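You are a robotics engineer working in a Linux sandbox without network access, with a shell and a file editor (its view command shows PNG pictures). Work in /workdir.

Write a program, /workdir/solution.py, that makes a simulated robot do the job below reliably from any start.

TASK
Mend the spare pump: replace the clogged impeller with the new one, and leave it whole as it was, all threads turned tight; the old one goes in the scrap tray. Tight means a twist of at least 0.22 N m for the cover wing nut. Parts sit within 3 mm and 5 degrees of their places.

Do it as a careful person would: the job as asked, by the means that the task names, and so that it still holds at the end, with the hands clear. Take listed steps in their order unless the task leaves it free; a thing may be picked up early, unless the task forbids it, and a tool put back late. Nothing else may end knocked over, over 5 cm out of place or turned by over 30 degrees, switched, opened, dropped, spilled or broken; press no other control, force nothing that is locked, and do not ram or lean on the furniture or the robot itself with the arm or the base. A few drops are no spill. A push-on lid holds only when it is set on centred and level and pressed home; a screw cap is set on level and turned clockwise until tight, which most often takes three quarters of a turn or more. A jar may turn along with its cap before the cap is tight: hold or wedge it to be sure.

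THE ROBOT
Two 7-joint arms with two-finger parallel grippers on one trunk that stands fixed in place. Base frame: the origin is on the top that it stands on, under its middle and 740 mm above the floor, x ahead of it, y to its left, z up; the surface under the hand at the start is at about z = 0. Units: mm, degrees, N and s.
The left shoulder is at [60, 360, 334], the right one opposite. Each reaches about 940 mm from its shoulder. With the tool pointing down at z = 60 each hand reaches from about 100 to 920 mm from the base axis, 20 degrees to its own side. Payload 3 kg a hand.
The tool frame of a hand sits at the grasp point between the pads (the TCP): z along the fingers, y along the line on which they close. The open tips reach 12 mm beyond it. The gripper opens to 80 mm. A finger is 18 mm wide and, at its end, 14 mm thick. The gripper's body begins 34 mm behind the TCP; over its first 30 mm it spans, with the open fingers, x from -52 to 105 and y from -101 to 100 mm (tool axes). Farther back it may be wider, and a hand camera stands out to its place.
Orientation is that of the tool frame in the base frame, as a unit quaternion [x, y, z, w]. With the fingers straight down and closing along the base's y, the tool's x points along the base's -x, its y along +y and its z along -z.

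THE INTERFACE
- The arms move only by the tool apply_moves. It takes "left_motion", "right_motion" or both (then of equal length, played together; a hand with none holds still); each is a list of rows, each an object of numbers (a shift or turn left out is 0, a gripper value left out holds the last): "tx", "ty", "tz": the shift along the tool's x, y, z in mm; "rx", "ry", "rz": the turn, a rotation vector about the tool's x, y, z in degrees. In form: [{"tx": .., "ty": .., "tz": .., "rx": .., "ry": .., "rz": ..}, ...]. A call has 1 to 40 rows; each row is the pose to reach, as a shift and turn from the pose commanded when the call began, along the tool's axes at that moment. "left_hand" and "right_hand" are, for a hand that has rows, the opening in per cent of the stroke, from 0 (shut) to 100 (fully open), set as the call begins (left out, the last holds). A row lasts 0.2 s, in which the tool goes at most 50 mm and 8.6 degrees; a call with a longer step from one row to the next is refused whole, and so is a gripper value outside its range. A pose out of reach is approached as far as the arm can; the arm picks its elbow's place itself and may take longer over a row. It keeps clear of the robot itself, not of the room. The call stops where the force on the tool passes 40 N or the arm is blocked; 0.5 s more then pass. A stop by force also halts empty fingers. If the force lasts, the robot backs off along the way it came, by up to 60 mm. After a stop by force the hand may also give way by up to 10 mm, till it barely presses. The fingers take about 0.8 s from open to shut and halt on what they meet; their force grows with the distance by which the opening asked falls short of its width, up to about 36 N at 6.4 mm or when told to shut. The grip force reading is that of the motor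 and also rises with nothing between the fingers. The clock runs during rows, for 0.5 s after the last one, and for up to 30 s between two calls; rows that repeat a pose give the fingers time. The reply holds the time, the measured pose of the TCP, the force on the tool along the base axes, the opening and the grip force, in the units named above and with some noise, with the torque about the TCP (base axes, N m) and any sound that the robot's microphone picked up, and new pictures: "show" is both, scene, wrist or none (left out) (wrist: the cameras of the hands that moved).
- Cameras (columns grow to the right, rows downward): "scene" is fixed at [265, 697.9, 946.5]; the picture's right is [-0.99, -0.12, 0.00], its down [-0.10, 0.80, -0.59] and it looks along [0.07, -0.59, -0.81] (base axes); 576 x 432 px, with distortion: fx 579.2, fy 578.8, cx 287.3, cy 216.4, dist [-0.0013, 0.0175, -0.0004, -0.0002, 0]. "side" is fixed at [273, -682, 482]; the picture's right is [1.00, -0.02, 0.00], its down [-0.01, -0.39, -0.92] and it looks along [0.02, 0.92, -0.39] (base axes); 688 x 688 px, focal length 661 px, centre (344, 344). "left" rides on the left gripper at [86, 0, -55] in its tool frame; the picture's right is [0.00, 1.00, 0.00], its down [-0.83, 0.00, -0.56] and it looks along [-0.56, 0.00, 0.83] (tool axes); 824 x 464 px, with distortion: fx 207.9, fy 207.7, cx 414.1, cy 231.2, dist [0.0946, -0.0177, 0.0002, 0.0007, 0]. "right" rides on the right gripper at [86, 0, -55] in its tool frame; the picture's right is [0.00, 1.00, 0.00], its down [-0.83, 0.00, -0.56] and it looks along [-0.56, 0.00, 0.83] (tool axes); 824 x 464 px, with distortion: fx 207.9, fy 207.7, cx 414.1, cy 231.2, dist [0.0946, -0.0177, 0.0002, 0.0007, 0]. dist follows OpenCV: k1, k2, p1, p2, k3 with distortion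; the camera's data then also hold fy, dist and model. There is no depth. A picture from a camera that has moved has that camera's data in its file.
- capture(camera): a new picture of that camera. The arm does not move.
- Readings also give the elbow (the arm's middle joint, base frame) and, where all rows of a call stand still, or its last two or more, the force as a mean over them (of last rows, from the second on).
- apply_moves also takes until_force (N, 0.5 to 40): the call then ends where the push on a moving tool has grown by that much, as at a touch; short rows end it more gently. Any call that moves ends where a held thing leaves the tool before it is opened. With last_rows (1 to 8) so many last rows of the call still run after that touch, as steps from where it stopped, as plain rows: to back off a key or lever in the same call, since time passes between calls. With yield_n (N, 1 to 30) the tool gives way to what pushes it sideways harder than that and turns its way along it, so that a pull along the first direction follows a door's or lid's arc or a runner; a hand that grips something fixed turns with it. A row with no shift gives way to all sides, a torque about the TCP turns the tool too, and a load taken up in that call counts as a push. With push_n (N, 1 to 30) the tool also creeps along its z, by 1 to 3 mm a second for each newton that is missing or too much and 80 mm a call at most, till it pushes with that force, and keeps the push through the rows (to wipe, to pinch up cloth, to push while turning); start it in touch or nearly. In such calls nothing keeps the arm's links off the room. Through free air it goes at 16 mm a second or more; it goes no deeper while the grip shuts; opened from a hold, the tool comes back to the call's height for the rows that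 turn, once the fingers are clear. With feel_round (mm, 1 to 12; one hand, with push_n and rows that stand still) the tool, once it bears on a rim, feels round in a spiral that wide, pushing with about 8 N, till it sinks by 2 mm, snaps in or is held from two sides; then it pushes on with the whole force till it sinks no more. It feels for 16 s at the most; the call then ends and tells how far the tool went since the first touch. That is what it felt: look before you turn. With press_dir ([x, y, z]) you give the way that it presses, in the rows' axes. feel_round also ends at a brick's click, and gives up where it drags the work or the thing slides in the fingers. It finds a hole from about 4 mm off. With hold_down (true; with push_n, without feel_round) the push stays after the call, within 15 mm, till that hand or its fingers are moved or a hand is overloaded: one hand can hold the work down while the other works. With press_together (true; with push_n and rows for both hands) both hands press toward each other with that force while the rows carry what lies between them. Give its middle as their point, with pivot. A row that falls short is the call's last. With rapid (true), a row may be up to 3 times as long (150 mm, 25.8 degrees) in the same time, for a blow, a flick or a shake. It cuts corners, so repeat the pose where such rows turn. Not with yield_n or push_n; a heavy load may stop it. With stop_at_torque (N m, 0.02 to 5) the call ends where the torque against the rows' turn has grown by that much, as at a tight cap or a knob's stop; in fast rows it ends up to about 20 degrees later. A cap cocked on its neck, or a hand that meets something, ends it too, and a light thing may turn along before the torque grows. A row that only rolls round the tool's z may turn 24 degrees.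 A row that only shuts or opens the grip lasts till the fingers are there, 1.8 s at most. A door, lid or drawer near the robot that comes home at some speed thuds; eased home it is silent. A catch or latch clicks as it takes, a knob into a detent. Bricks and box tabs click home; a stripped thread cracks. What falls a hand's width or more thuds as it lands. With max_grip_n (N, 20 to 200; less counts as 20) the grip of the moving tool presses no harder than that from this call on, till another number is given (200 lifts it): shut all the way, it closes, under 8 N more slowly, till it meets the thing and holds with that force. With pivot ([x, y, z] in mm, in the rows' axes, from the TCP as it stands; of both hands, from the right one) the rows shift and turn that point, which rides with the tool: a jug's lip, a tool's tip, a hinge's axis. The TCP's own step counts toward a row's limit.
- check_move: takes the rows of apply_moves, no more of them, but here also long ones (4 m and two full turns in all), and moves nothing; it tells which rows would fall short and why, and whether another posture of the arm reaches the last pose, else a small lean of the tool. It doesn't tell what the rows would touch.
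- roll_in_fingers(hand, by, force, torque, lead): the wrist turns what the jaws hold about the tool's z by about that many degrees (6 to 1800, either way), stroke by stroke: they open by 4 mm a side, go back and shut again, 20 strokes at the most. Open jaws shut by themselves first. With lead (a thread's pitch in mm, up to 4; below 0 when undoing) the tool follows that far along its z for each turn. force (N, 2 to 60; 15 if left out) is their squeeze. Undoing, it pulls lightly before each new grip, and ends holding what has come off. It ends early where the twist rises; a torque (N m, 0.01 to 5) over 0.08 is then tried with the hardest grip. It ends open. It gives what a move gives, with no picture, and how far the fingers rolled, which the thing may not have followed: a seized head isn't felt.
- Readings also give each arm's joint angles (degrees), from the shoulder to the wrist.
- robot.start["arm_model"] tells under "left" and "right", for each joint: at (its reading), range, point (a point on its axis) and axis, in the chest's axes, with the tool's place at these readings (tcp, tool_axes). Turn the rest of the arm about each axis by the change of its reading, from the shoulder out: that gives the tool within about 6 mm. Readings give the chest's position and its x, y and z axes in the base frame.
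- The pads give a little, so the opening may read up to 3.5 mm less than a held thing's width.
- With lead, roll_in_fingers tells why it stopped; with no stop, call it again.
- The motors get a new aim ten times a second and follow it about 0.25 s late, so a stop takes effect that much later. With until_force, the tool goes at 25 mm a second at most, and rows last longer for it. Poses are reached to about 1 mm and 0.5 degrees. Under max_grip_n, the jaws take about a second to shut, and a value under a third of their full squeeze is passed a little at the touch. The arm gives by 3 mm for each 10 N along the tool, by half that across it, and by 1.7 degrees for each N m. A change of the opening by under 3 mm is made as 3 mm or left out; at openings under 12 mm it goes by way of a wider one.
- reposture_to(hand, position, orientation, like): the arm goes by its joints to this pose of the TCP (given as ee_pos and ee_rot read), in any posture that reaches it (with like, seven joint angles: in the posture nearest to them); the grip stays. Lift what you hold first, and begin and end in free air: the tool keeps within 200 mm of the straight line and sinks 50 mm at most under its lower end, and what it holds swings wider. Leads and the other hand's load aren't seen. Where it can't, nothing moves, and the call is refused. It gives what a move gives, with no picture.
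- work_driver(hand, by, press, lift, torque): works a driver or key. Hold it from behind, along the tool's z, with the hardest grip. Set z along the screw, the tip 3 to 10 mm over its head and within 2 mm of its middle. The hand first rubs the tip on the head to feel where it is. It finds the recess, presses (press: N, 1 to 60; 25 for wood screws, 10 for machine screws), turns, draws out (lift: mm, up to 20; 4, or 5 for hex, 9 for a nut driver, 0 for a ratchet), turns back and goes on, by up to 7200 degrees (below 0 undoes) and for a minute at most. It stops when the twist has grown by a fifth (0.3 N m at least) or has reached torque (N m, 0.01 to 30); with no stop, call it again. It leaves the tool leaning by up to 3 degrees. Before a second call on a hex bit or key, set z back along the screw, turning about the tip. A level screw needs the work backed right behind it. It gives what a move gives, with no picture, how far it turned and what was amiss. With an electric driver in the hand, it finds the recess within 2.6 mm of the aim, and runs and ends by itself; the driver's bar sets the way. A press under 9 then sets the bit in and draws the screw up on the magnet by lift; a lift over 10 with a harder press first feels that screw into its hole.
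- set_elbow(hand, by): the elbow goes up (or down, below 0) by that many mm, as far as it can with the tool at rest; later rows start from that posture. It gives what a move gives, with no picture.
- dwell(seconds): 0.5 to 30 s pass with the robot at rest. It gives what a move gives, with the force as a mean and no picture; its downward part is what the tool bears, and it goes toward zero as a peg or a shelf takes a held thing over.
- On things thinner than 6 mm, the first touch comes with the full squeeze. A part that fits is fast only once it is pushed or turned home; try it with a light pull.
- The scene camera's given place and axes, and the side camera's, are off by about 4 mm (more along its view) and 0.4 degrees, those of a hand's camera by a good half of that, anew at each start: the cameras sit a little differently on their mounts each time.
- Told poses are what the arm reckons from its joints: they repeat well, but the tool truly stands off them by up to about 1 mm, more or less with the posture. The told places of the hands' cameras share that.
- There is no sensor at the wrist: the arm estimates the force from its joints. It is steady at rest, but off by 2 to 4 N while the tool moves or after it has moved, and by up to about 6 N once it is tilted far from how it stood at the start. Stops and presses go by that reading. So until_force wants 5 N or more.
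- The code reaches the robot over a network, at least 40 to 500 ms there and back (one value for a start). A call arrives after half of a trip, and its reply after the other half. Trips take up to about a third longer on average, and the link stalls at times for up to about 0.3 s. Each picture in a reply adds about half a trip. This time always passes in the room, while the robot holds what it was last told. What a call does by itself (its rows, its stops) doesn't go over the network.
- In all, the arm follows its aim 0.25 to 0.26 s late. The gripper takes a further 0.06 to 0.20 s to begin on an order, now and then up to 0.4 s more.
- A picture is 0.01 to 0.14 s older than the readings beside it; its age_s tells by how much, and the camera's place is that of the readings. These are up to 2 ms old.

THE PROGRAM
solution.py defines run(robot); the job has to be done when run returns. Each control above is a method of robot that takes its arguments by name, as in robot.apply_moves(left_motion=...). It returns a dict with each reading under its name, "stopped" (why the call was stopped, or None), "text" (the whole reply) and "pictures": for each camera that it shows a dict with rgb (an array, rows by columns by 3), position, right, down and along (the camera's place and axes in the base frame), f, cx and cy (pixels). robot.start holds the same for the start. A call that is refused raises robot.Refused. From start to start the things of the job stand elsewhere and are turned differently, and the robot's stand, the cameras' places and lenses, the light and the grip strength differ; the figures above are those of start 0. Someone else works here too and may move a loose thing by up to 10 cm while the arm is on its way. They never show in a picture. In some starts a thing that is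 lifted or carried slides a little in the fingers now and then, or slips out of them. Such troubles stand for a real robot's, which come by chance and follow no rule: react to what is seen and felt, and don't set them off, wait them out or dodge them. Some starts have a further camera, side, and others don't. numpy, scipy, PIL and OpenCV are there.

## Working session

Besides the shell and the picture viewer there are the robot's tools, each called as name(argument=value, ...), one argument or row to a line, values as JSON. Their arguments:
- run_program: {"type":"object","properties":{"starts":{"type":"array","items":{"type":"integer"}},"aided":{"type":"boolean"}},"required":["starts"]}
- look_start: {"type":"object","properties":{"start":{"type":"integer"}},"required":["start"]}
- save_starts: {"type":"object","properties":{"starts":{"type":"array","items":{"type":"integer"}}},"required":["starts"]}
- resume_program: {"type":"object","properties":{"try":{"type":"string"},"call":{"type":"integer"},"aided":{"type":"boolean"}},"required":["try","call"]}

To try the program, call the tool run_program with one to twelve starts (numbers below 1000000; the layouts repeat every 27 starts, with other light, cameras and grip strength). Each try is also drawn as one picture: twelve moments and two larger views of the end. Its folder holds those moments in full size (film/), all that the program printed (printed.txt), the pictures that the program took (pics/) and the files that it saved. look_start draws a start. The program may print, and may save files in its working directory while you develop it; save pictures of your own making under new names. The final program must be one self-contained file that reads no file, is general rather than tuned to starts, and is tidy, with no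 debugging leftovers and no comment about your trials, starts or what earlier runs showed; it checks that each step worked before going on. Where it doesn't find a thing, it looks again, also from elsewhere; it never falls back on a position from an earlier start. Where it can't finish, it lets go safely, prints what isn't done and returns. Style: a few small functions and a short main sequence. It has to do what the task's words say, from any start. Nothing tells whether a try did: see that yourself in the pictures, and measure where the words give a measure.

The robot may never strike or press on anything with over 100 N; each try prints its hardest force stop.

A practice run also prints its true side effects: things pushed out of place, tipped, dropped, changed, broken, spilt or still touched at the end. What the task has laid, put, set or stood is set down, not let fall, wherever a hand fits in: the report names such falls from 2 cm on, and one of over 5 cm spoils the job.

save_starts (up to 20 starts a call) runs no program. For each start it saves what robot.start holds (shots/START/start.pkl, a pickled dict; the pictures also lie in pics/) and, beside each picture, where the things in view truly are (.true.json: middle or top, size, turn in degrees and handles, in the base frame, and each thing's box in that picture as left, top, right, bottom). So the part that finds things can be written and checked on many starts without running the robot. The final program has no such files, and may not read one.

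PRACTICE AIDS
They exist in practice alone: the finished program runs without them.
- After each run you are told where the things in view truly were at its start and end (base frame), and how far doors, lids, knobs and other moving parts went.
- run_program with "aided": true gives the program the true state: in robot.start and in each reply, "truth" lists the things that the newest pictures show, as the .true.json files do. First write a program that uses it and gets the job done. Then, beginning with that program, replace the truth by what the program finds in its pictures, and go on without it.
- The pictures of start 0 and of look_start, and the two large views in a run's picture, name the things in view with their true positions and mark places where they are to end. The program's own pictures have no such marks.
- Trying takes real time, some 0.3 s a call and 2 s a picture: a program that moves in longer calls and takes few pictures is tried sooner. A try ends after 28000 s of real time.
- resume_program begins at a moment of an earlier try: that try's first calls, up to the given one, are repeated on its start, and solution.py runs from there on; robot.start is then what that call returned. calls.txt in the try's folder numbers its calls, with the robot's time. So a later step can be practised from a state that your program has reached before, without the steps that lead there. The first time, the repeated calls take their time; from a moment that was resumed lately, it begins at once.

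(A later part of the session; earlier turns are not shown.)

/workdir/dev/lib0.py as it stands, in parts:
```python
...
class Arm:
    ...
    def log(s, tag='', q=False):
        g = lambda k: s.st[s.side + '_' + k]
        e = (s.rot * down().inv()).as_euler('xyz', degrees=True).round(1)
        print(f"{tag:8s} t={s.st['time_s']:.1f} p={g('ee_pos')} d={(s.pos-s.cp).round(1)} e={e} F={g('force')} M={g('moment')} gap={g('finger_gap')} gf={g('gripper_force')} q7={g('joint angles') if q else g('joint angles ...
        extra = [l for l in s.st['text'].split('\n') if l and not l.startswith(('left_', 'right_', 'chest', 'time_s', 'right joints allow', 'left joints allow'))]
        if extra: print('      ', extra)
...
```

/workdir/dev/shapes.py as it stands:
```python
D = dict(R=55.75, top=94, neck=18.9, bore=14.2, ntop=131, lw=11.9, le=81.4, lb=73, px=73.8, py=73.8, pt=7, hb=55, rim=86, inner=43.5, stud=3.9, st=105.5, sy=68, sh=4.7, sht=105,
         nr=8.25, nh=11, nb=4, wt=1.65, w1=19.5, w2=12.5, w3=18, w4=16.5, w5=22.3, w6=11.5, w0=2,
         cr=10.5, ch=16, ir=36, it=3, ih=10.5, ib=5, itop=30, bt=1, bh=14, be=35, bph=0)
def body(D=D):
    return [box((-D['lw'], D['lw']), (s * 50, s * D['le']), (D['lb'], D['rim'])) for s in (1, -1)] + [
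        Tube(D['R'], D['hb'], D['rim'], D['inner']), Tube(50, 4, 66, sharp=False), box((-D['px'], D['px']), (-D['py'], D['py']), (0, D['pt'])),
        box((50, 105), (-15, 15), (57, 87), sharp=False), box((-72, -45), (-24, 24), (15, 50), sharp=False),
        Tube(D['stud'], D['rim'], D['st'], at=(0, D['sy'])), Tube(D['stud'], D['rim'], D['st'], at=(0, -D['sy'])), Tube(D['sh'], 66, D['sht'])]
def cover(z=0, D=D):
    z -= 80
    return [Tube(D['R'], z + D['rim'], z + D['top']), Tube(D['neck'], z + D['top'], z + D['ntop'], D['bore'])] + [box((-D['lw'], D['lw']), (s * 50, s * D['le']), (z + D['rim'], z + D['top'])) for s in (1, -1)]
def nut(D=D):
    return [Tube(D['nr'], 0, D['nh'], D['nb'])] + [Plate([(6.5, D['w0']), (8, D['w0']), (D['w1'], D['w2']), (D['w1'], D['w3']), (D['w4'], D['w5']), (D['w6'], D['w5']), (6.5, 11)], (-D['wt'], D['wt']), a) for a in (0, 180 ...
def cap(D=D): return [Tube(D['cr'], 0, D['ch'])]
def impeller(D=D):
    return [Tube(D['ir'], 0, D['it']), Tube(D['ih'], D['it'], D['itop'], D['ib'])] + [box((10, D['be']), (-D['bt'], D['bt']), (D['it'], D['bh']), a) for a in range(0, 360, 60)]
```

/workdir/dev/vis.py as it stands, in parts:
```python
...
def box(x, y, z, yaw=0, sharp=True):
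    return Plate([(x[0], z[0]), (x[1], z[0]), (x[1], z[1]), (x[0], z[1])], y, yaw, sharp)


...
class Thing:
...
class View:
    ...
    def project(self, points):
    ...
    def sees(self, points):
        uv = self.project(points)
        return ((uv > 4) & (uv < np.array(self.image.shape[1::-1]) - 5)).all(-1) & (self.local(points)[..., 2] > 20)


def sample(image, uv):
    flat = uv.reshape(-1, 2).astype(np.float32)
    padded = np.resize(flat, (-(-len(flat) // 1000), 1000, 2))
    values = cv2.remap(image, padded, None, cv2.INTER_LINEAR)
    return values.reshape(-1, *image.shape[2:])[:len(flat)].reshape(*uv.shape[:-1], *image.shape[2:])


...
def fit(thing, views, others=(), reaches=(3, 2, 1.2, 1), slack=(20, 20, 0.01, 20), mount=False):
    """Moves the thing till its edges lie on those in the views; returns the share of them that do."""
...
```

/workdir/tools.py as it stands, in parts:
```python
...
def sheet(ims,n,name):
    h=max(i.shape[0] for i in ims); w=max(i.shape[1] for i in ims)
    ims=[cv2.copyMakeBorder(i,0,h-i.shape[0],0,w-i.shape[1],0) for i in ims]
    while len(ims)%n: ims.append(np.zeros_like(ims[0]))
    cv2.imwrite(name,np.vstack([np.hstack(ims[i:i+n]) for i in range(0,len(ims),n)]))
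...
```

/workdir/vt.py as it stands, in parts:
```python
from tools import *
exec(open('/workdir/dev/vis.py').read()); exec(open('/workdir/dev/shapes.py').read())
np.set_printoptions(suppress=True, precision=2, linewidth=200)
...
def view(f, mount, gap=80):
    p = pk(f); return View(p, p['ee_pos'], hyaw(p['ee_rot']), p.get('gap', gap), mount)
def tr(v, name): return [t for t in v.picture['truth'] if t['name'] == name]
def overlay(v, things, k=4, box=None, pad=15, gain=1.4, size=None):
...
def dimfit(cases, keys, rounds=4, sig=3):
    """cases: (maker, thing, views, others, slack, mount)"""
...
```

```bash
cd /workdir && cat > t4.py <<'EOF'
from vt import *
m=np.array([0.55,1.26,-2.1,0.14,-0.27,-0.22]); c=np.array([245.08,149.4,0])
S=(20,20,.01,20)
V=[view(f'runs/010_start0/a{n}.pkl',m) for n in (7,8)]
B=Thing(body(),c)
dimfit([(body,B,V,[],S,False)],['inner','stud','st','sy','sh','sht','rim'],3); print(B.pos)
V2=[view('runs/011_start0/a4.pkl',m,34),view('runs/011_start0/a0.pkl',m,40),view('runs/011_start0/a1.pkl',m,20),view('runs/003_start0/i0.pkl',m)]
I=[Thing(impeller(),c+[0,0,66],7),Thing(impeller(),[138,-53,0],47),Thing(impeller(),[138,-53,0],47),Thing(impeller(),[138,-53,0],47)]
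for i,v in zip(I,V2): fit(i,[v])
dimfit([(impeller,i,[v],[B],S,False) for i,v in zip(I,V2)],['ir','it','ih','ib','itop','bt','bh','be'],4); print([(i.pos,round(i.yaw,1)) for i in I])
sheet([overlay(v,[B],size=660) for v in V]+[overlay(v,[i]+[B]*(i is I[0]),size=660) for i,v in zip(I,V2)],3,'v/a.png')
EOF
python3 t4.py
```

```text
0 0.59 {'inner': 42.91, 'stud': 3.89, 'st': 105.53, 'sy': 67.9, 'sh': 4.81, 'sht': 104.75, 'rim': 85.99}
1 0.699 {'inner': 42.77, 'stud': 3.9, 'st': 105.51, 'sy': 67.85, 'sh': 4.87, 'sht': 104.64, 'rim': 85.99}
2 0.709 {'inner': 42.71, 'stud': 3.91, 'st': 105.45, 'sy': 67.78, 'sh': 4.9, 'sht': 104.55, 'rim': 85.98}
[244.94 149.47  -0.01]
0 0.73 {'ir': 35.92, 'it': 3.12, 'ih': 10.74, 'ib': 5.24, 'itop': 29.99, 'bt': 1.01, 'bh': 13.83, 'be': 35.08}
1 0.753 {'ir': 35.89, 'it': 3.16, 'ih': 10.86, 'ib': 5.29, 'itop': 29.98, 'bt': 1.01, 'bh': 13.65, 'be': 35.11}
2 0.764 {'ir': 35.88, 'it': 3.16, 'ih': 10.9, 'ib': 5.29, 'itop': 29.95, 'bt': 1.01, 'bh': 13.45, 'be': 35.13}
3 0.771 {'ir': 35.88, 'it': 3.15, 'ih': 10.92, 'ib': 5.29, 'itop': 29.95, 'bt': 1.02, 'bh': 13.27, 'be': 35.14}
[(array([245.13, 149.36,  66.  ]), np.float64(6.1)), (array([137.68, -53.66,   0.  ]), np.float64(47.5)), (array([138.18, -53.4 ,  -0.  ]), np.float64(47.7)), (array([137.76, -53.98,  -0.  ]), np.float64(48.0))]
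```

View /workdir/v/a.png

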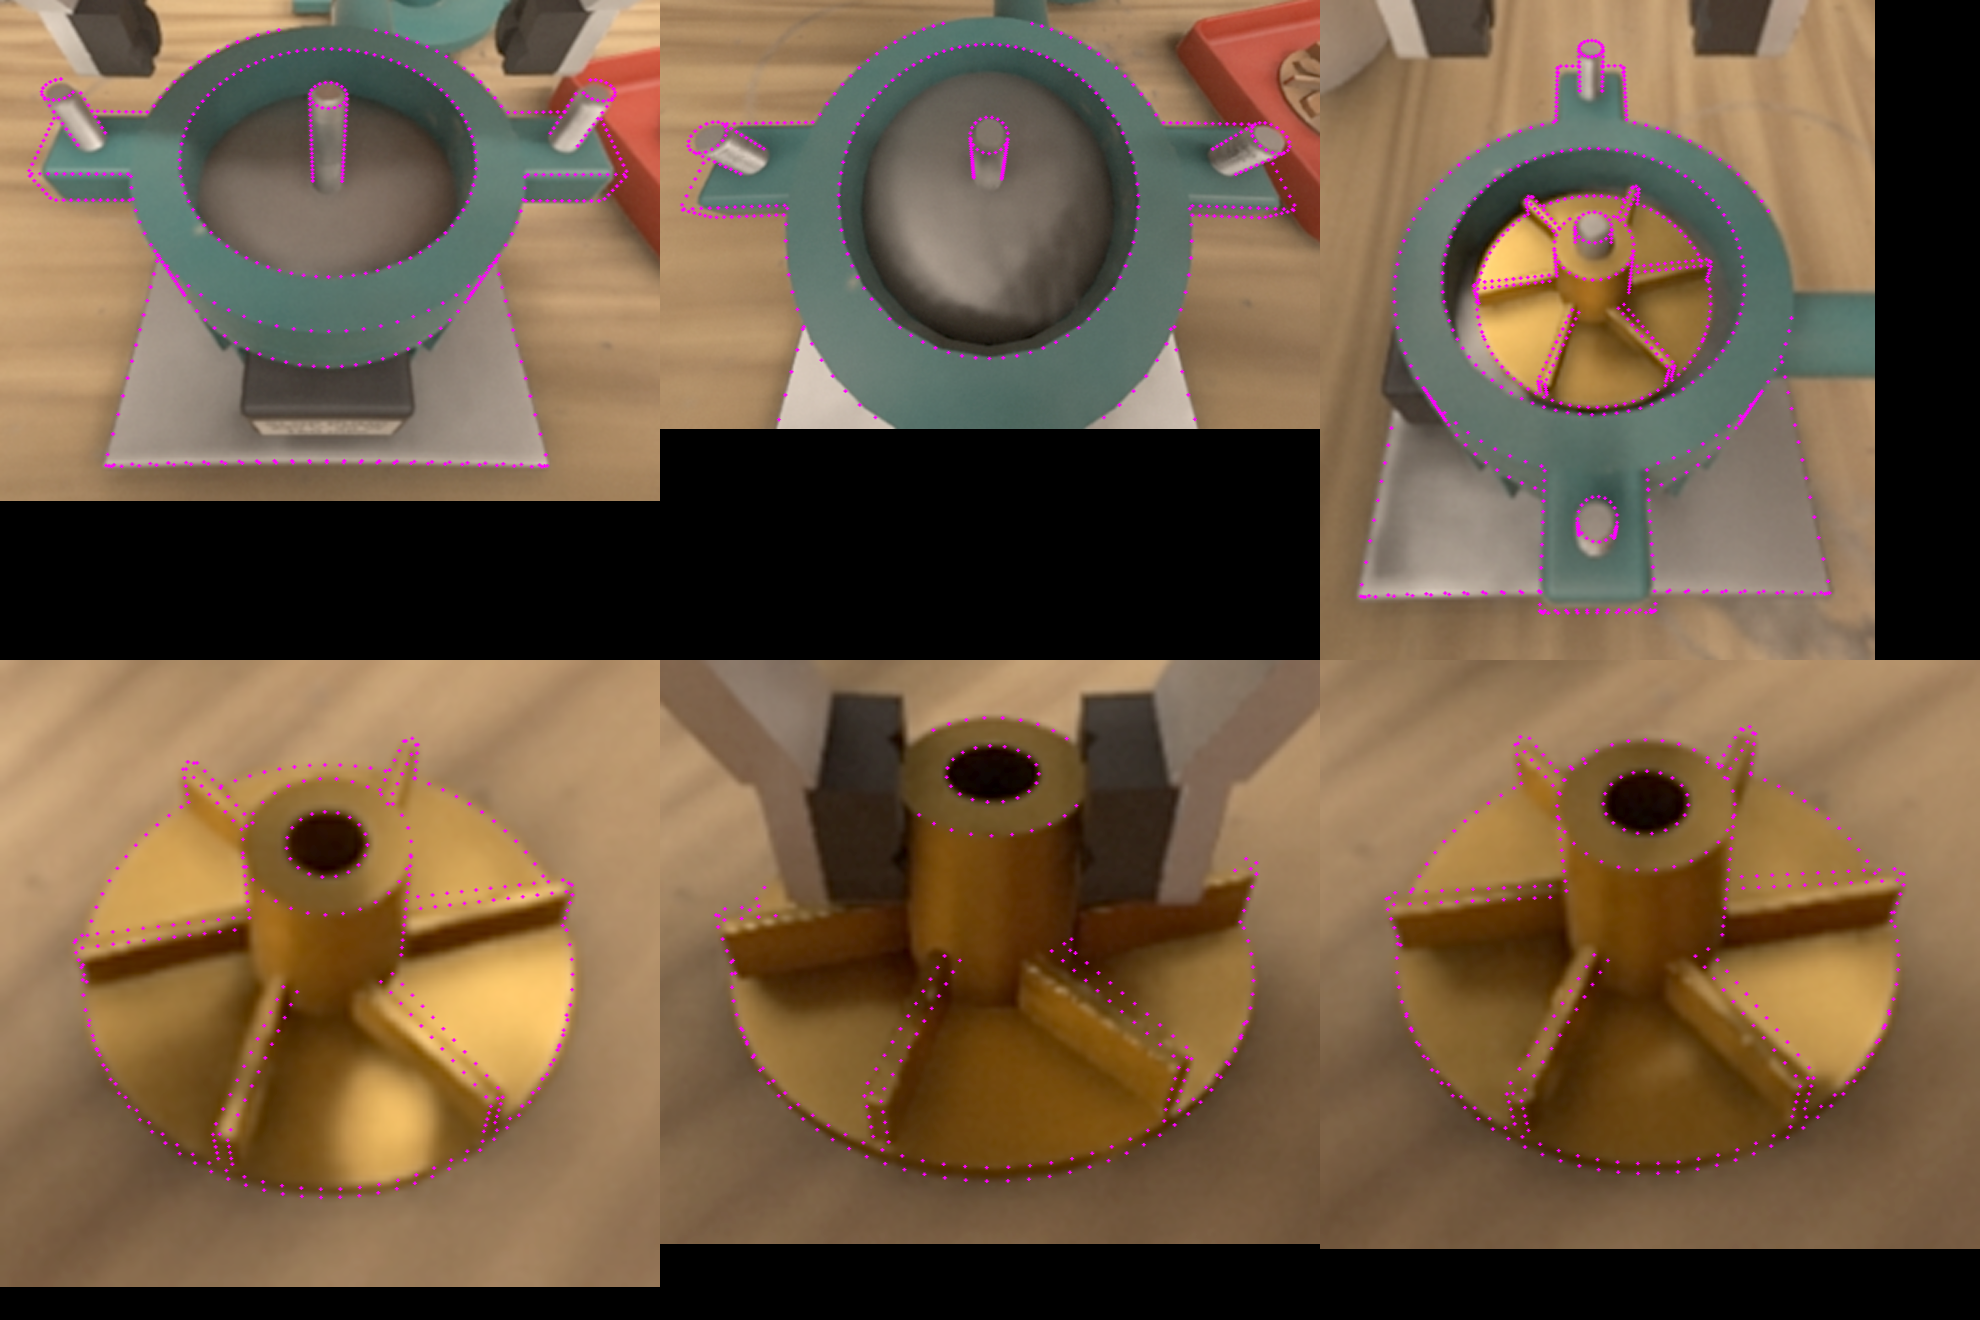

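```bash
cd /workdir && python3 - <<'EOF'
s=open('dev/shapes.py').read()
s=s.replace("inner=43.5, stud=3.9, st=105.5, sy=68, sh=4.7, sht=105,","inner=42.7, stud=3.9, st=105, sy=68, sh=4.9, sht=104.3, bw=11, bl=79,")
s=s.replace("box((-D['lw'], D['lw']), (s * 50, s * D['le']), (D['lb'], D['rim']))","box((-D['bw'], D['bw']), (s * 50, s * D['bl']), (D['lb'], D['rim']))")
s=s.replace("ir=36, it=3, ih=10.5, ib=5, itop=30, bt=1, bh=14, be=35, bph=0","ir=35.9, it=3.1, ih=10.9, ib=5.3, itop=30, bt=1, bh=12, be=35, bo=-3")
s=s.replace("(-D['bt'], D['bt'])","(D['bo']-D['bt'], D['bo']+D['bt'])")
open('dev/shapes.py','w').write(s)
EOF
cat > t4.py <<'EOF'
from vt import *
m=np.array([0.55,1.26,-2.1,0.14,-0.27,-0.22]); c=np.array([245.08,149.4,0])
S=(20,20,.01,20)
V=[view(f'runs/010_start0/a{n}.pkl',m) for n in (7,8)]
B=Thing(body(),c)
dimfit([(body,B,V,[],S,False)],['inner','stud','st','sh','sht','rim','bw','bl','lb'],3); print(B.pos)
V2=[view('runs/011_start0/a4.pkl',m,34),view('runs/011_start0/a0.pkl',m,40),view('runs/011_start0/a1.pkl',m,20),view('runs/003_start0/i0.pkl',m)]
I=[Thing(impeller(),c+[0,0,66],12),Thing(impeller(),[138,-53,0],52),Thing(impeller(),[138,-53,0],52),Thing(impeller(),[138,-53,0],52)]
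for i,v in zip(I,V2): fit(i,[v])
dimfit([(impeller,i,[v],[B],S,False) for i,v in zip(I,V2)],['ir','it','ih','ib','itop','bt','bh','be','bo'],6); print([(i.pos,round(i.yaw,1)) for i in I])
ims=[overlay(V2[2],[I[2]],size=500)]
V3=[view('runs/011_start0/b0.pkl',m,40),view('runs/011_start0/b1.pkl',m,20),view('runs/012_start0/a0.pkl',m,40)]
K=[Thing(cap(),[430,-310,0]),Thing(cap(),[430,-310,0]),Thing(cap(),c+[0,0,96.5])]
for i,v in zip(K,V3): fit(i,[v])
dimfit([(cap,i,[v],[],S,False) for i,v in zip(K,V3)],['cr','ch'],3); print([(i.pos,round(i.yaw,1)) for i in K])
ims+=[overlay(v,[i],size=500,pad=6) for i,v in zip(K,V3)]
V4=[view('runs/012_start0/b0.pkl',m,40),view('runs/012_start0/b1.pkl',m,16),view('runs/012_start0/b1.pkl',m,16),view('runs/013_start0/a0.pkl',m,0),view('runs/014_start0/a0.pkl',m,30)]
N=[Thing(nut(),[430,-171,0],92),Thing(nut(),[430,-171,0],92),Thing(nut(),[429,-240,0],89),Thing(nut(),c+[0,-68,100.9],2),Thing(nut(),c+[0,-68,94],-9)]
for i,v in zip(N,V4): fit(i,[v])
cs=[(nut,i,[v],[],S,False) for i,v in zip(N,V4)]
for s in (22,24,20):
    mm=np.zeros(6); V=[view(f'runs/017_start{s}/{n}.pkl',mm) for n in ('c0','c1','c3')]
    cc=tr(V[0],'pump cover')[0]['centre']
    P=Thing(body()[:7]+cover(80),[cc[0],cc[1],0]); nuts=[Thing(nut(),[cc[0],cc[1]+k*68,94],90) for k in (1,-1)]
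    fit(P,V,nuts,reaches=(5,3,2,1.2,1),mount=True)
    cs+=[(nut,n,V,[P],S,False) for n in nuts]
dimfit(cs,['nr','nh','nb','wt','w0','w1','w2','w3','w4','w5','w6'],5); print([(i[1].pos,round(i[1].yaw,1)) for i in cs])
ims+=[overlay(v,[i],size=500,pad=6) for i,v in zip(N,V4)]+[overlay(v,[nuts[1]],size=500,pad=6) for v in V]
sheet(ims,4,'v/a.png')
EOF
python3 t4.py
```

```text
0 0.74 {'inner': 42.69, 'stud': 3.92, 'st': 104.54, 'sh': 4.92, 'sht': 104.3, 'rim': 85.97, 'bw': 11.04, 'bl': 78.69, 'lb': 71.17}
1 0.816 {'inner': 42.68, 'stud': 3.93, 'st': 104.21, 'sh': 4.93, 'sht': 104.28, 'rim': 85.96, 'bw': 11.07, 'bl': 78.57, 'lb': 70.93}
2 0.833 {'inner': 42.68, 'stud': 3.93, 'st': 104.1, 'sh': 4.94, 'sht': 104.28, 'rim': 85.96, 'bw': 11.09, 'bl': 78.54, 'lb': 70.82}
[244.95 149.49  -0.01]
0 0.867 {'ir': 35.91, 'it': 3.07, 'ih': 10.93, 'ib': 5.29, 'itop': 29.93, 'bt': 1.16, 'bh': 11.8, 'be': 34.95, 'bo': -3.61}
1 0.899 {'ir': 35.93, 'it': 3.02, 'ih': 10.94, 'ib': 5.29, 'itop': 29.88, 'bt': 1.21, 'bh': 11.7, 'be': 34.92, 'bo': -3.85}
2 0.905 {'ir': 35.93, 'it': 3.0, 'ih': 10.95, 'ib': 5.3, 'itop': 29.86, 'bt': 1.24, 'bh': 11.64, 'be': 34.91, 'bo': -3.99}
3 0.898 {'ir': 35.93, 'it': 3.0, 'ih': 10.95, 'ib': 5.3, 'itop': 29.86, 'bt': 1.25, 'bh': 11.62, 'be': 34.91, 'bo': -4.02}
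4 0.901 {'ir': 35.93, 'it': 3.0, 'ih': 10.95, 'ib': 5.3, 'itop': 29.86, 'bt': 1.26, 'bh': 11.61, 'be': 34.9, 'bo': -4.05}
5 0.897 {'ir': 35.93, 'it': 3.0, 'ih': 10.95, 'ib': 5.3, 'itop': 29.86, 'bt': 1.26, 'bh': 11.6, 'be': 34.9, 'bo': -4.07}
[(array([245.08, 149.6 ,  66.  ]), np.float64(14.0)), (array([137.53, -53.49,  -0.  ]), np.float64(55.1)), (array([138.07, -53.29,  -0.  ]), np.float64(54.7)), (array([137.69, -54.01,  -0.  ]), np.float64(55.0))]
0 0.952 {'cr': 10.74, 'ch': 15.63}
1 0.945 {'cr': 10.56, 'ch': 15.52}
2 0.95 {'cr': 10.54, 'ch': 15.51}
[(array([ 429.95, -310.8 ,   -0.  ]), np.float64(-31.7)), (array([ 430.11, -310.66,   -0.  ]), np.float64(-12.6)), (array([245.05, 149.58,  96.5 ]), np.float64(11.9))]
0 0.739 {'nr': 8.35, 'nh': 10.87, 'nb': 3.99, 'wt': 1.77, 'w0': 1.47, 'w1': 19.35, 'w2': 12.76, 'w3': 18.12, 'w4': 16.64, 'w5': 22.28, 'w6': 11.33}
1 0.795 {'nr': 8.41, 'nh': 10.77, 'nb': 4.01, 'wt': 1.84, 'w0': 0.65, 'w1': 19.19, 'w2': 13.09, 'w3': 18.19, 'w4': 16.8, 'w5': 22.2, 'w6': 11.15}
2 0.828 {'nr': 8.44, 'nh': 10.72, 'nb': 4.03, 'wt': 1.89, 'w0': 0.16, 'w1': 19.12, 'w2': 13.31, 'w3': 18.24, 'w4': 16.96, 'w5': 22.11, 'w6': 11.04}
3 0.841 {'nr': 8.45, 'nh': 10.68, 'nb': 4.07, 'wt': 1.92, 'w0': -0.03, 'w1': 19.06, 'w2': 13.39, 'w3': 18.29, 'w4': 17.08, 'w5': 22.02, 'w6': 10.97}
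4 0.849 {'nr': 8.46, 'nh': 10.66, 'nb': 4.14, 'wt': 1.93, 'w0': -0.1, 'w1': 19.04, 'w2': 13.48, 'w3': 18.32, 'w4': 17.18, 'w5': 21.95, 'w6': 10.9}
[(array([ 429.71, -171.6 ,    0.  ]), np.float64(92.4)), (array([ 429.29, -171.55,    0.  ]), np.float64(91.6)), (array([ 428.73, -241.19,    0.  ]), np.float64(89.4)), (array([244.68,  81.24, 100.9 ]), np.float64(1.9)), (array([245.33,  81.45,  94.  ]), np.float64(-8.5)), (array([245.25, 216.98,  94.  ]), np.float64(90.2)), (array([245.19,  81.33,  94.  ]), np.float64(89.9)), (array([244.36, 217.19,  94.  ]), np.float64(89.9)), (array([244.27,  81.6 ,  94.  ]), np.float64(89.8)), (array([294.83, 266.64,  94.  ]), np.float64(89.7)), (array([294.54, 131.17,  94.  ]), np.float64(89.9))]
```

View /workdir/v/a.png

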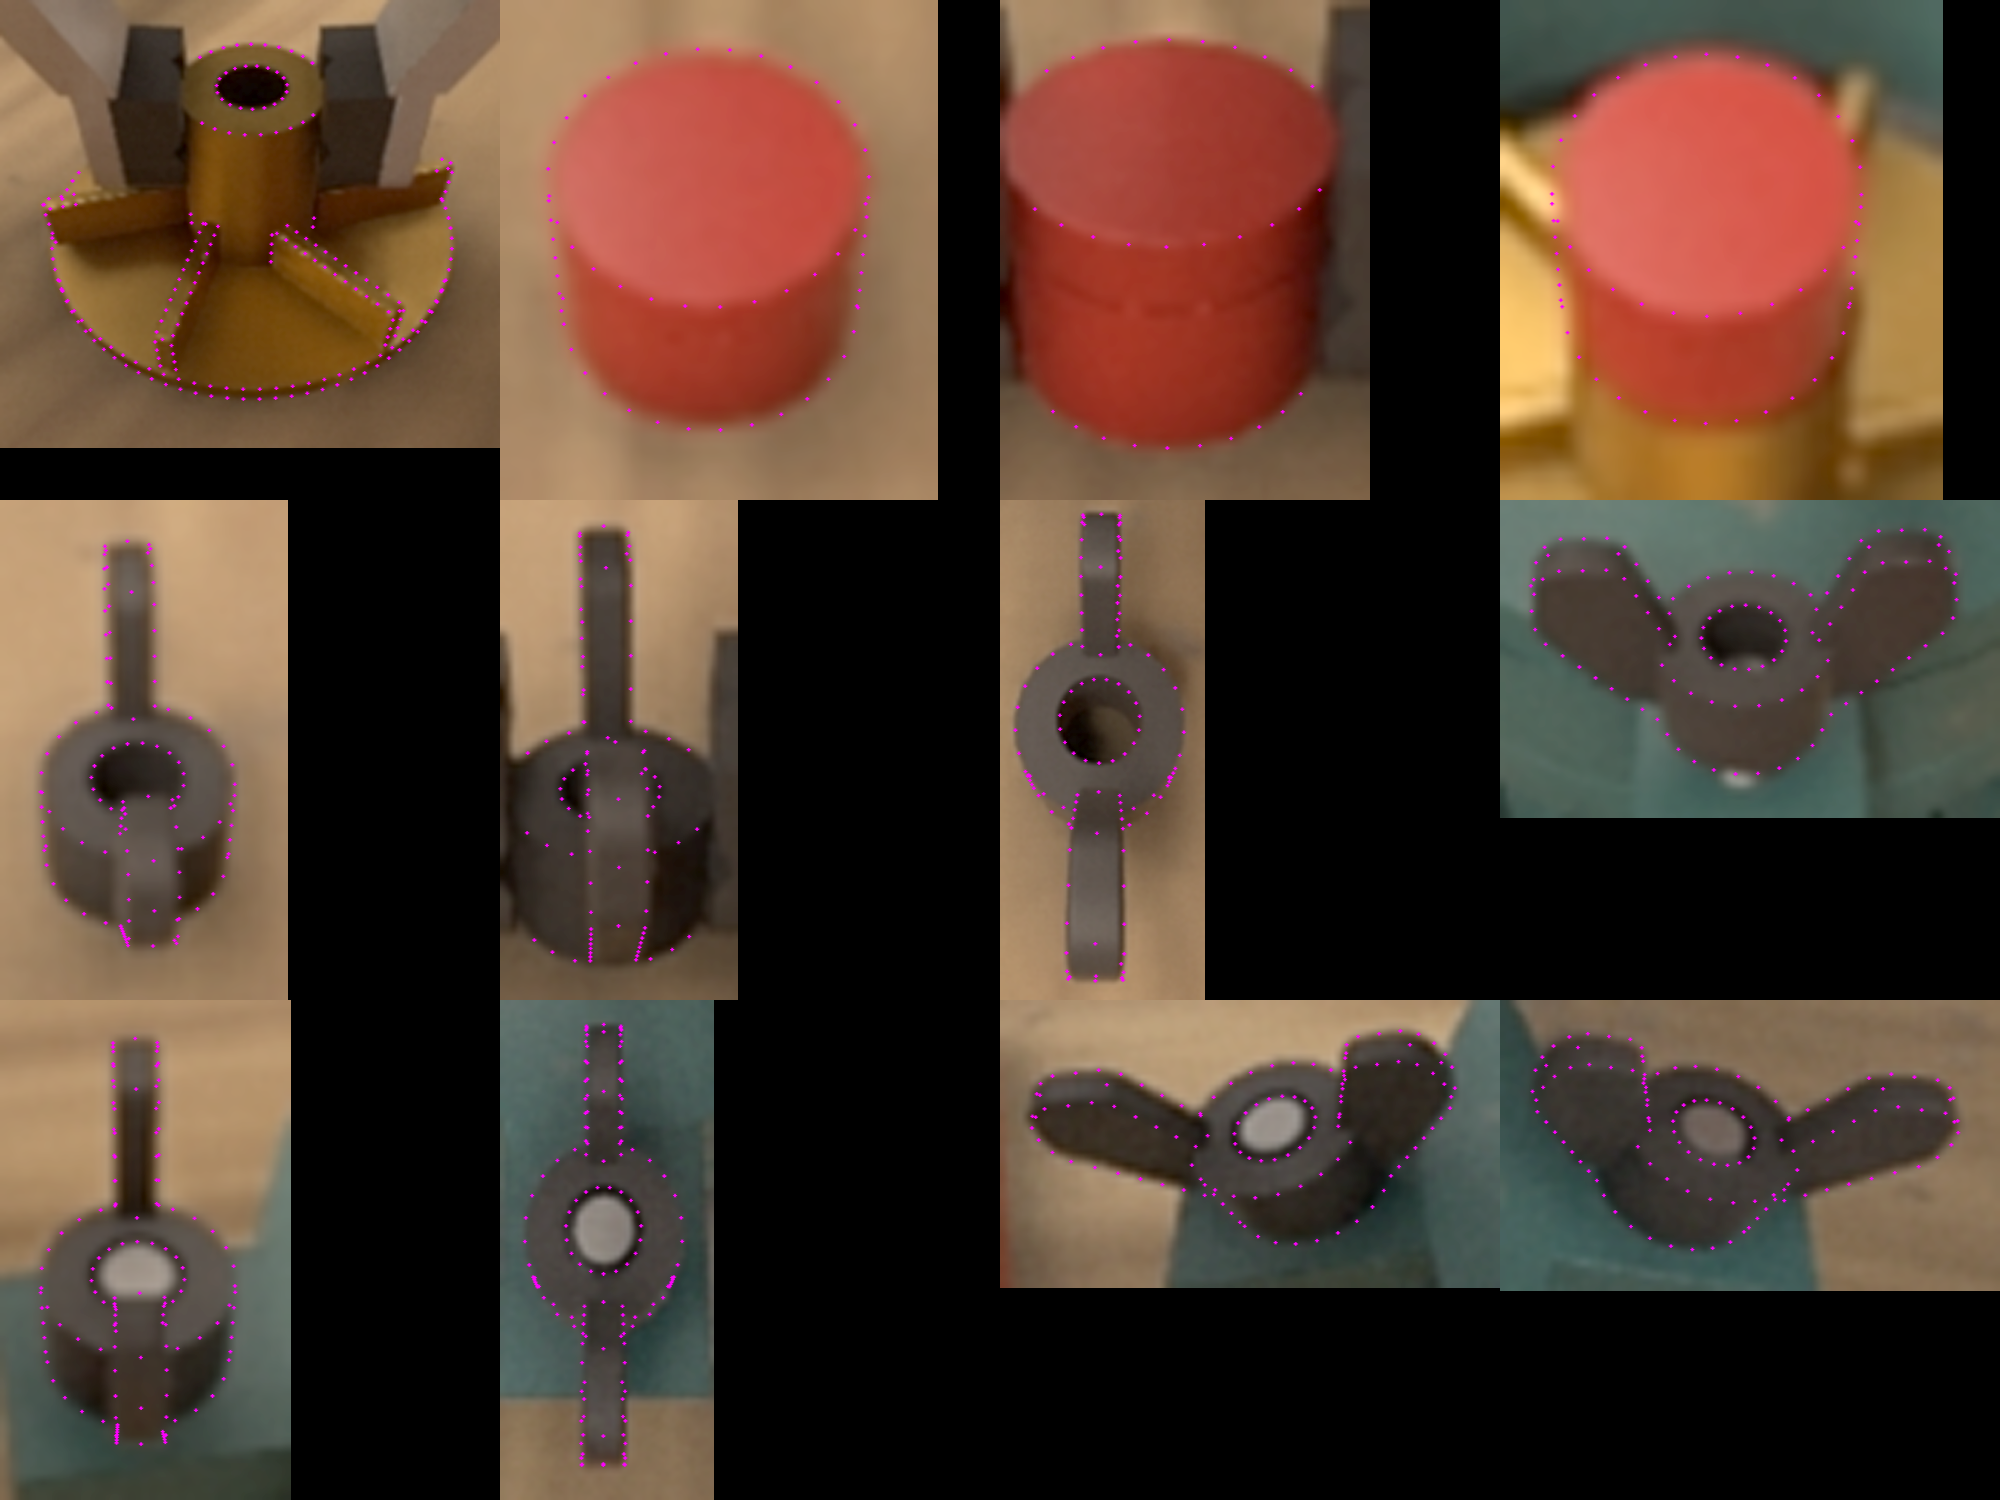

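```bash
cd /workdir && python3 - <<'EOF'
s=open('dev/shapes.py').read()
a=s.index('D = dict'); b=s.index('def body')
s=s[:a]+'''D = dict(R=55.75, top=94, neck=18.9, bore=14.2, ntop=131, lw=11.9, le=81.4, lb=71, px=73.8, py=73.8, pt=7, hb=55, rim=86, inner=42.7, stud=3.9, st=104.1, sy=68, sh=4.9, sht=104.3, bw=11.1, bl=78.5,
         nr=8.4, nh=10.7, nb=4.1, wt=1.9, w1=19.1, w2=13.4, w3=18.3, w4=17.1, w5=22, w6=11, w0=0,
         cr=10.4, ch=15.6, ir=35.9, it=3, ih=10.9, ib=5.3, itop=29.9, bt=1.25, bh=11.6, be=34.9, bo=-4.1)
'''+s[b:]
open('dev/shapes.py','w').write(s)
EOF
cat > t5.py <<'EOF'
from vt import *
def stats(v,pts,ref):
    pts=pts[v.sees(pts)]
    if not len(pts): return 'none'
    c=np.log((sample(v.image,v.project(pts))+.02)/(ref+.02)); f=np.c_[c[:,0]-c[:,1],c[:,2]-c[:,1],c[:,1]]
    return ' '.join('%5.2f..%5.2f'%tuple(np.percentile(f[:,k],(8,92))) for k in range(3))
rng=np.random.default_rng(0)
def disc(c,r0,r1,z):
    a=rng.uniform(0,7,300); r=np.sqrt(rng.uniform(r0**2,r1**2,300)); return np.c_[c[0]+r*np.cos(a),c[1]+r*np.sin(a),np.full(300,z)]
out={}
for s in (7,13,14,16,20,22,24,25,32):
    m=np.zeros(6); sg=-1 if s==25 else 1
    v=view(f'runs/017_start{s}/s{"R" if sg>0 else "L"}.pkl',m)
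    g=np.stack(np.meshgrid(np.arange(100,500,10),np.arange(-350,350,10),[0]),-1).reshape(-1,3)
    ref=np.median(sample(v.image,v.project(g)),0)
    i0=view(f'runs/017_start{s}/i0.pkl',m); c0=view(f'runs/017_start{s}/c0.pkl',m)
    c=tr(c0,'pump cover')[0]['centre']; i=tr(i0,'new impeller')[0]['centre']; t=tr(v,'scrap')[0]['top']
    for k,x in dict(table=stats(v,disc([380,-250*sg],0,90,0),ref)+'  '+str(ref),table2=stats(c0,disc([c[0],c[1]+220*sg],0,70,0),ref),teal=stats(c0,disc(c,40,52,94),ref),brass=stats(i0,disc(i,12,32,5),ref),brassfar=stats(v,disc(i,12,32,5),ref),red=stats(v,disc(t,0,40,14),ref),
        nut=stats(c0,disc([c[0],c[1]-68*sg],5.5,7,105),ref),tub=stats(v,disc([c[0]-215,c[1]-320],0,35,70),ref)).items(): out.setdefault(k,[]).append(f'{s:3d} {x}')
for k,v in out.items(): print(k); print('\n'.join(v))
EOF
python3 t5.py
```

```text
table
  7 -0.04.. 0.00 -0.04.. 0.00 -0.00.. 0.20  [0.6  0.45 0.3 ]
 13 -0.04.. 0.01 -0.02.. 0.04 -0.03.. 0.17  [0.59 0.44 0.3 ]
 14 -0.02..-0.00 -0.03.. 0.01  0.02.. 0.17  [0.57 0.46 0.31]
 16 -0.03.. 0.01 -0.02.. 0.03 -0.06.. 0.16  [0.71 0.56 0.39]
 20 -0.04.. 0.00 -0.03.. 0.02 -0.04.. 0.18  [0.54 0.41 0.29]
 22 -0.03.. 0.00 -0.04..-0.00 -0.00.. 0.20  [0.55 0.48 0.35]
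 24 -0.03.. 0.01 -0.05..-0.02 -0.00.. 0.20  [0.69 0.58 0.46]
 25 -0.01.. 0.04 -0.04.. 0.01 -0.15.. 0.07  [0.64 0.52 0.36]
 32 -0.03.. 0.02 -0.02.. 0.02 -0.03.. 0.19  [0.56 0.44 0.31]
table2
  7 -0.08.. 0.02 -0.06.. 0.09 -0.77..-0.09
 13 -0.30.. 0.00 -0.04.. 0.27 -0.77.. 0.22
 14 -0.13.. 0.04 -0.06.. 0.14 -0.55..-0.08
 16 -0.16.. 0.01 -0.04.. 0.23 -0.83.. 0.00
 20 -0.42.. 0.10 -0.53.. 0.26 -0.85.. 0.24
 22 -0.23.. 0.00 -0.06.. 0.20 -0.44.. 0.13
 24 -0.17.. 0.02 -0.07.. 0.21 -0.76.. 0.05
 25 -0.16.. 0.00  0.02.. 0.25 -0.36.. 0.25
 32 -0.23.. 0.01 -0.04.. 0.24 -0.83.. 0.11
teal
  7 -0.67..-0.50  0.23.. 0.30 -0.80..-0.35
 13 -0.66..-0.43  0.27.. 0.30 -1.15..-0.02
 14 -0.63..-0.48  0.25.. 0.28 -0.84..-0.32
 16 -0.66..-0.44  0.26.. 0.30 -1.01..-0.22
 20 -0.68..-0.43  0.25.. 0.29 -0.67..-0.01
 22 -0.70..-0.44  0.24.. 0.28 -0.84..-0.11
 24 -0.66..-0.37  0.23.. 0.26 -1.31..-0.19
 25 -0.55..-0.34  0.28.. 0.32 -0.88.. 0.11
 32 -0.67..-0.43  0.26.. 0.30 -1.08..-0.15
brass
  7 -0.26.. 0.05 -0.52..-0.11  0.04.. 0.76
 13 -0.16.. 0.04 -0.49..-0.15  0.09.. 0.64
 14 -0.21.. 0.05 -0.48.. 0.07 -0.00.. 0.58
 16 -0.22.. 0.08 -0.48..-0.03 -0.11.. 0.56
 20 -0.18.. 0.07 -0.55..-0.25 -0.01.. 0.78
 22 -0.14.. 0.05 -0.52..-0.22  0.07.. 0.71
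 24 -0.18.. 0.02 -0.49.. 0.14  0.09.. 0.54
 25 -0.18.. 0.07 -0.47.. 0.12 -0.17.. 0.57
 32 -0.15.. 0.07 -0.50..-0.15 -0.06.. 0.66
brassfar
  7  0.01.. 0.13 -0.75..-0.18 -0.49.. 0.15
 13  0.07.. 0.23 -0.90..-0.30 -0.85..-0.30
 14 -0.09.. 0.01 -0.43..-0.22  0.06.. 0.47
 16  0.04.. 0.19 -0.78..-0.31 -0.73.. 0.01
 20 -0.77.. 0.02 -0.20.. 0.29 -0.91..-0.14
 22  0.03.. 0.15 -0.79..-0.29 -0.61.. 0.20
 24  0.03.. 0.16 -0.72..-0.32 -0.54.. 0.19
 25 -0.16.. 0.05 -0.42.. 0.13 -0.09.. 0.58
 32  0.02.. 0.10 -0.58..-0.30 -0.27.. 0.30
red
  7  0.56.. 0.65  0.12.. 0.17 -0.54..-0.40
 13  0.68.. 0.77  0.06.. 0.12 -0.75..-0.59
 14  0.58.. 0.63  0.13.. 0.17 -0.56..-0.40
 16  0.68.. 0.82  0.05.. 0.12 -0.84..-0.62
 20  0.52.. 0.60  0.14.. 0.18 -0.42..-0.30
 22  0.59.. 0.66  0.10.. 0.15 -0.49..-0.37
 24  0.74.. 0.80  0.02.. 0.06 -0.79..-0.71
 25  0.63.. 0.73  0.11.. 0.16 -0.68..-0.50
 32  0.74.. 0.81  0.05.. 0.10 -0.80..-0.70
nut
  7 -0.50..-0.12  0.23.. 0.31 -1.25..-0.46
 13 -0.50..-0.13  0.25.. 0.28 -1.10..-0.45
 14 -0.19..-0.12  0.24.. 0.27 -1.29..-0.96
 16 -0.22..-0.12  0.24.. 0.28 -1.39..-0.96
 20 -0.20..-0.14  0.23.. 0.29 -1.24..-0.85
 22 -0.24..-0.15  0.23.. 0.27 -1.13..-0.90
 24 -0.23..-0.12  0.21.. 0.26 -1.42..-1.07
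 25 -0.14..-0.11  0.28.. 0.30 -1.19..-0.87
 32 -0.41..-0.12  0.24.. 0.29 -1.37..-0.52
tub
  7 -0.18..-0.16  0.23.. 0.24  0.42.. 0.51
 13 -0.17..-0.16  0.24.. 0.24  0.48.. 0.53
 14 -0.18..-0.17  0.25.. 0.26  0.52.. 0.54
 16 -0.22..-0.19  0.23.. 0.25  0.52.. 0.56
 20 -0.18..-0.17  0.23.. 0.23  0.50.. 0.55
 22 -0.17..-0.16  0.21.. 0.22  0.59.. 0.64
 24 -0.17..-0.14  0.19.. 0.20  0.44.. 0.53
 25 -0.16..-0.01  0.13.. 0.28 -0.13.. 0.54
 32 -0.16..-0.15  0.23.. 0.24  0.49.. 0.54
```

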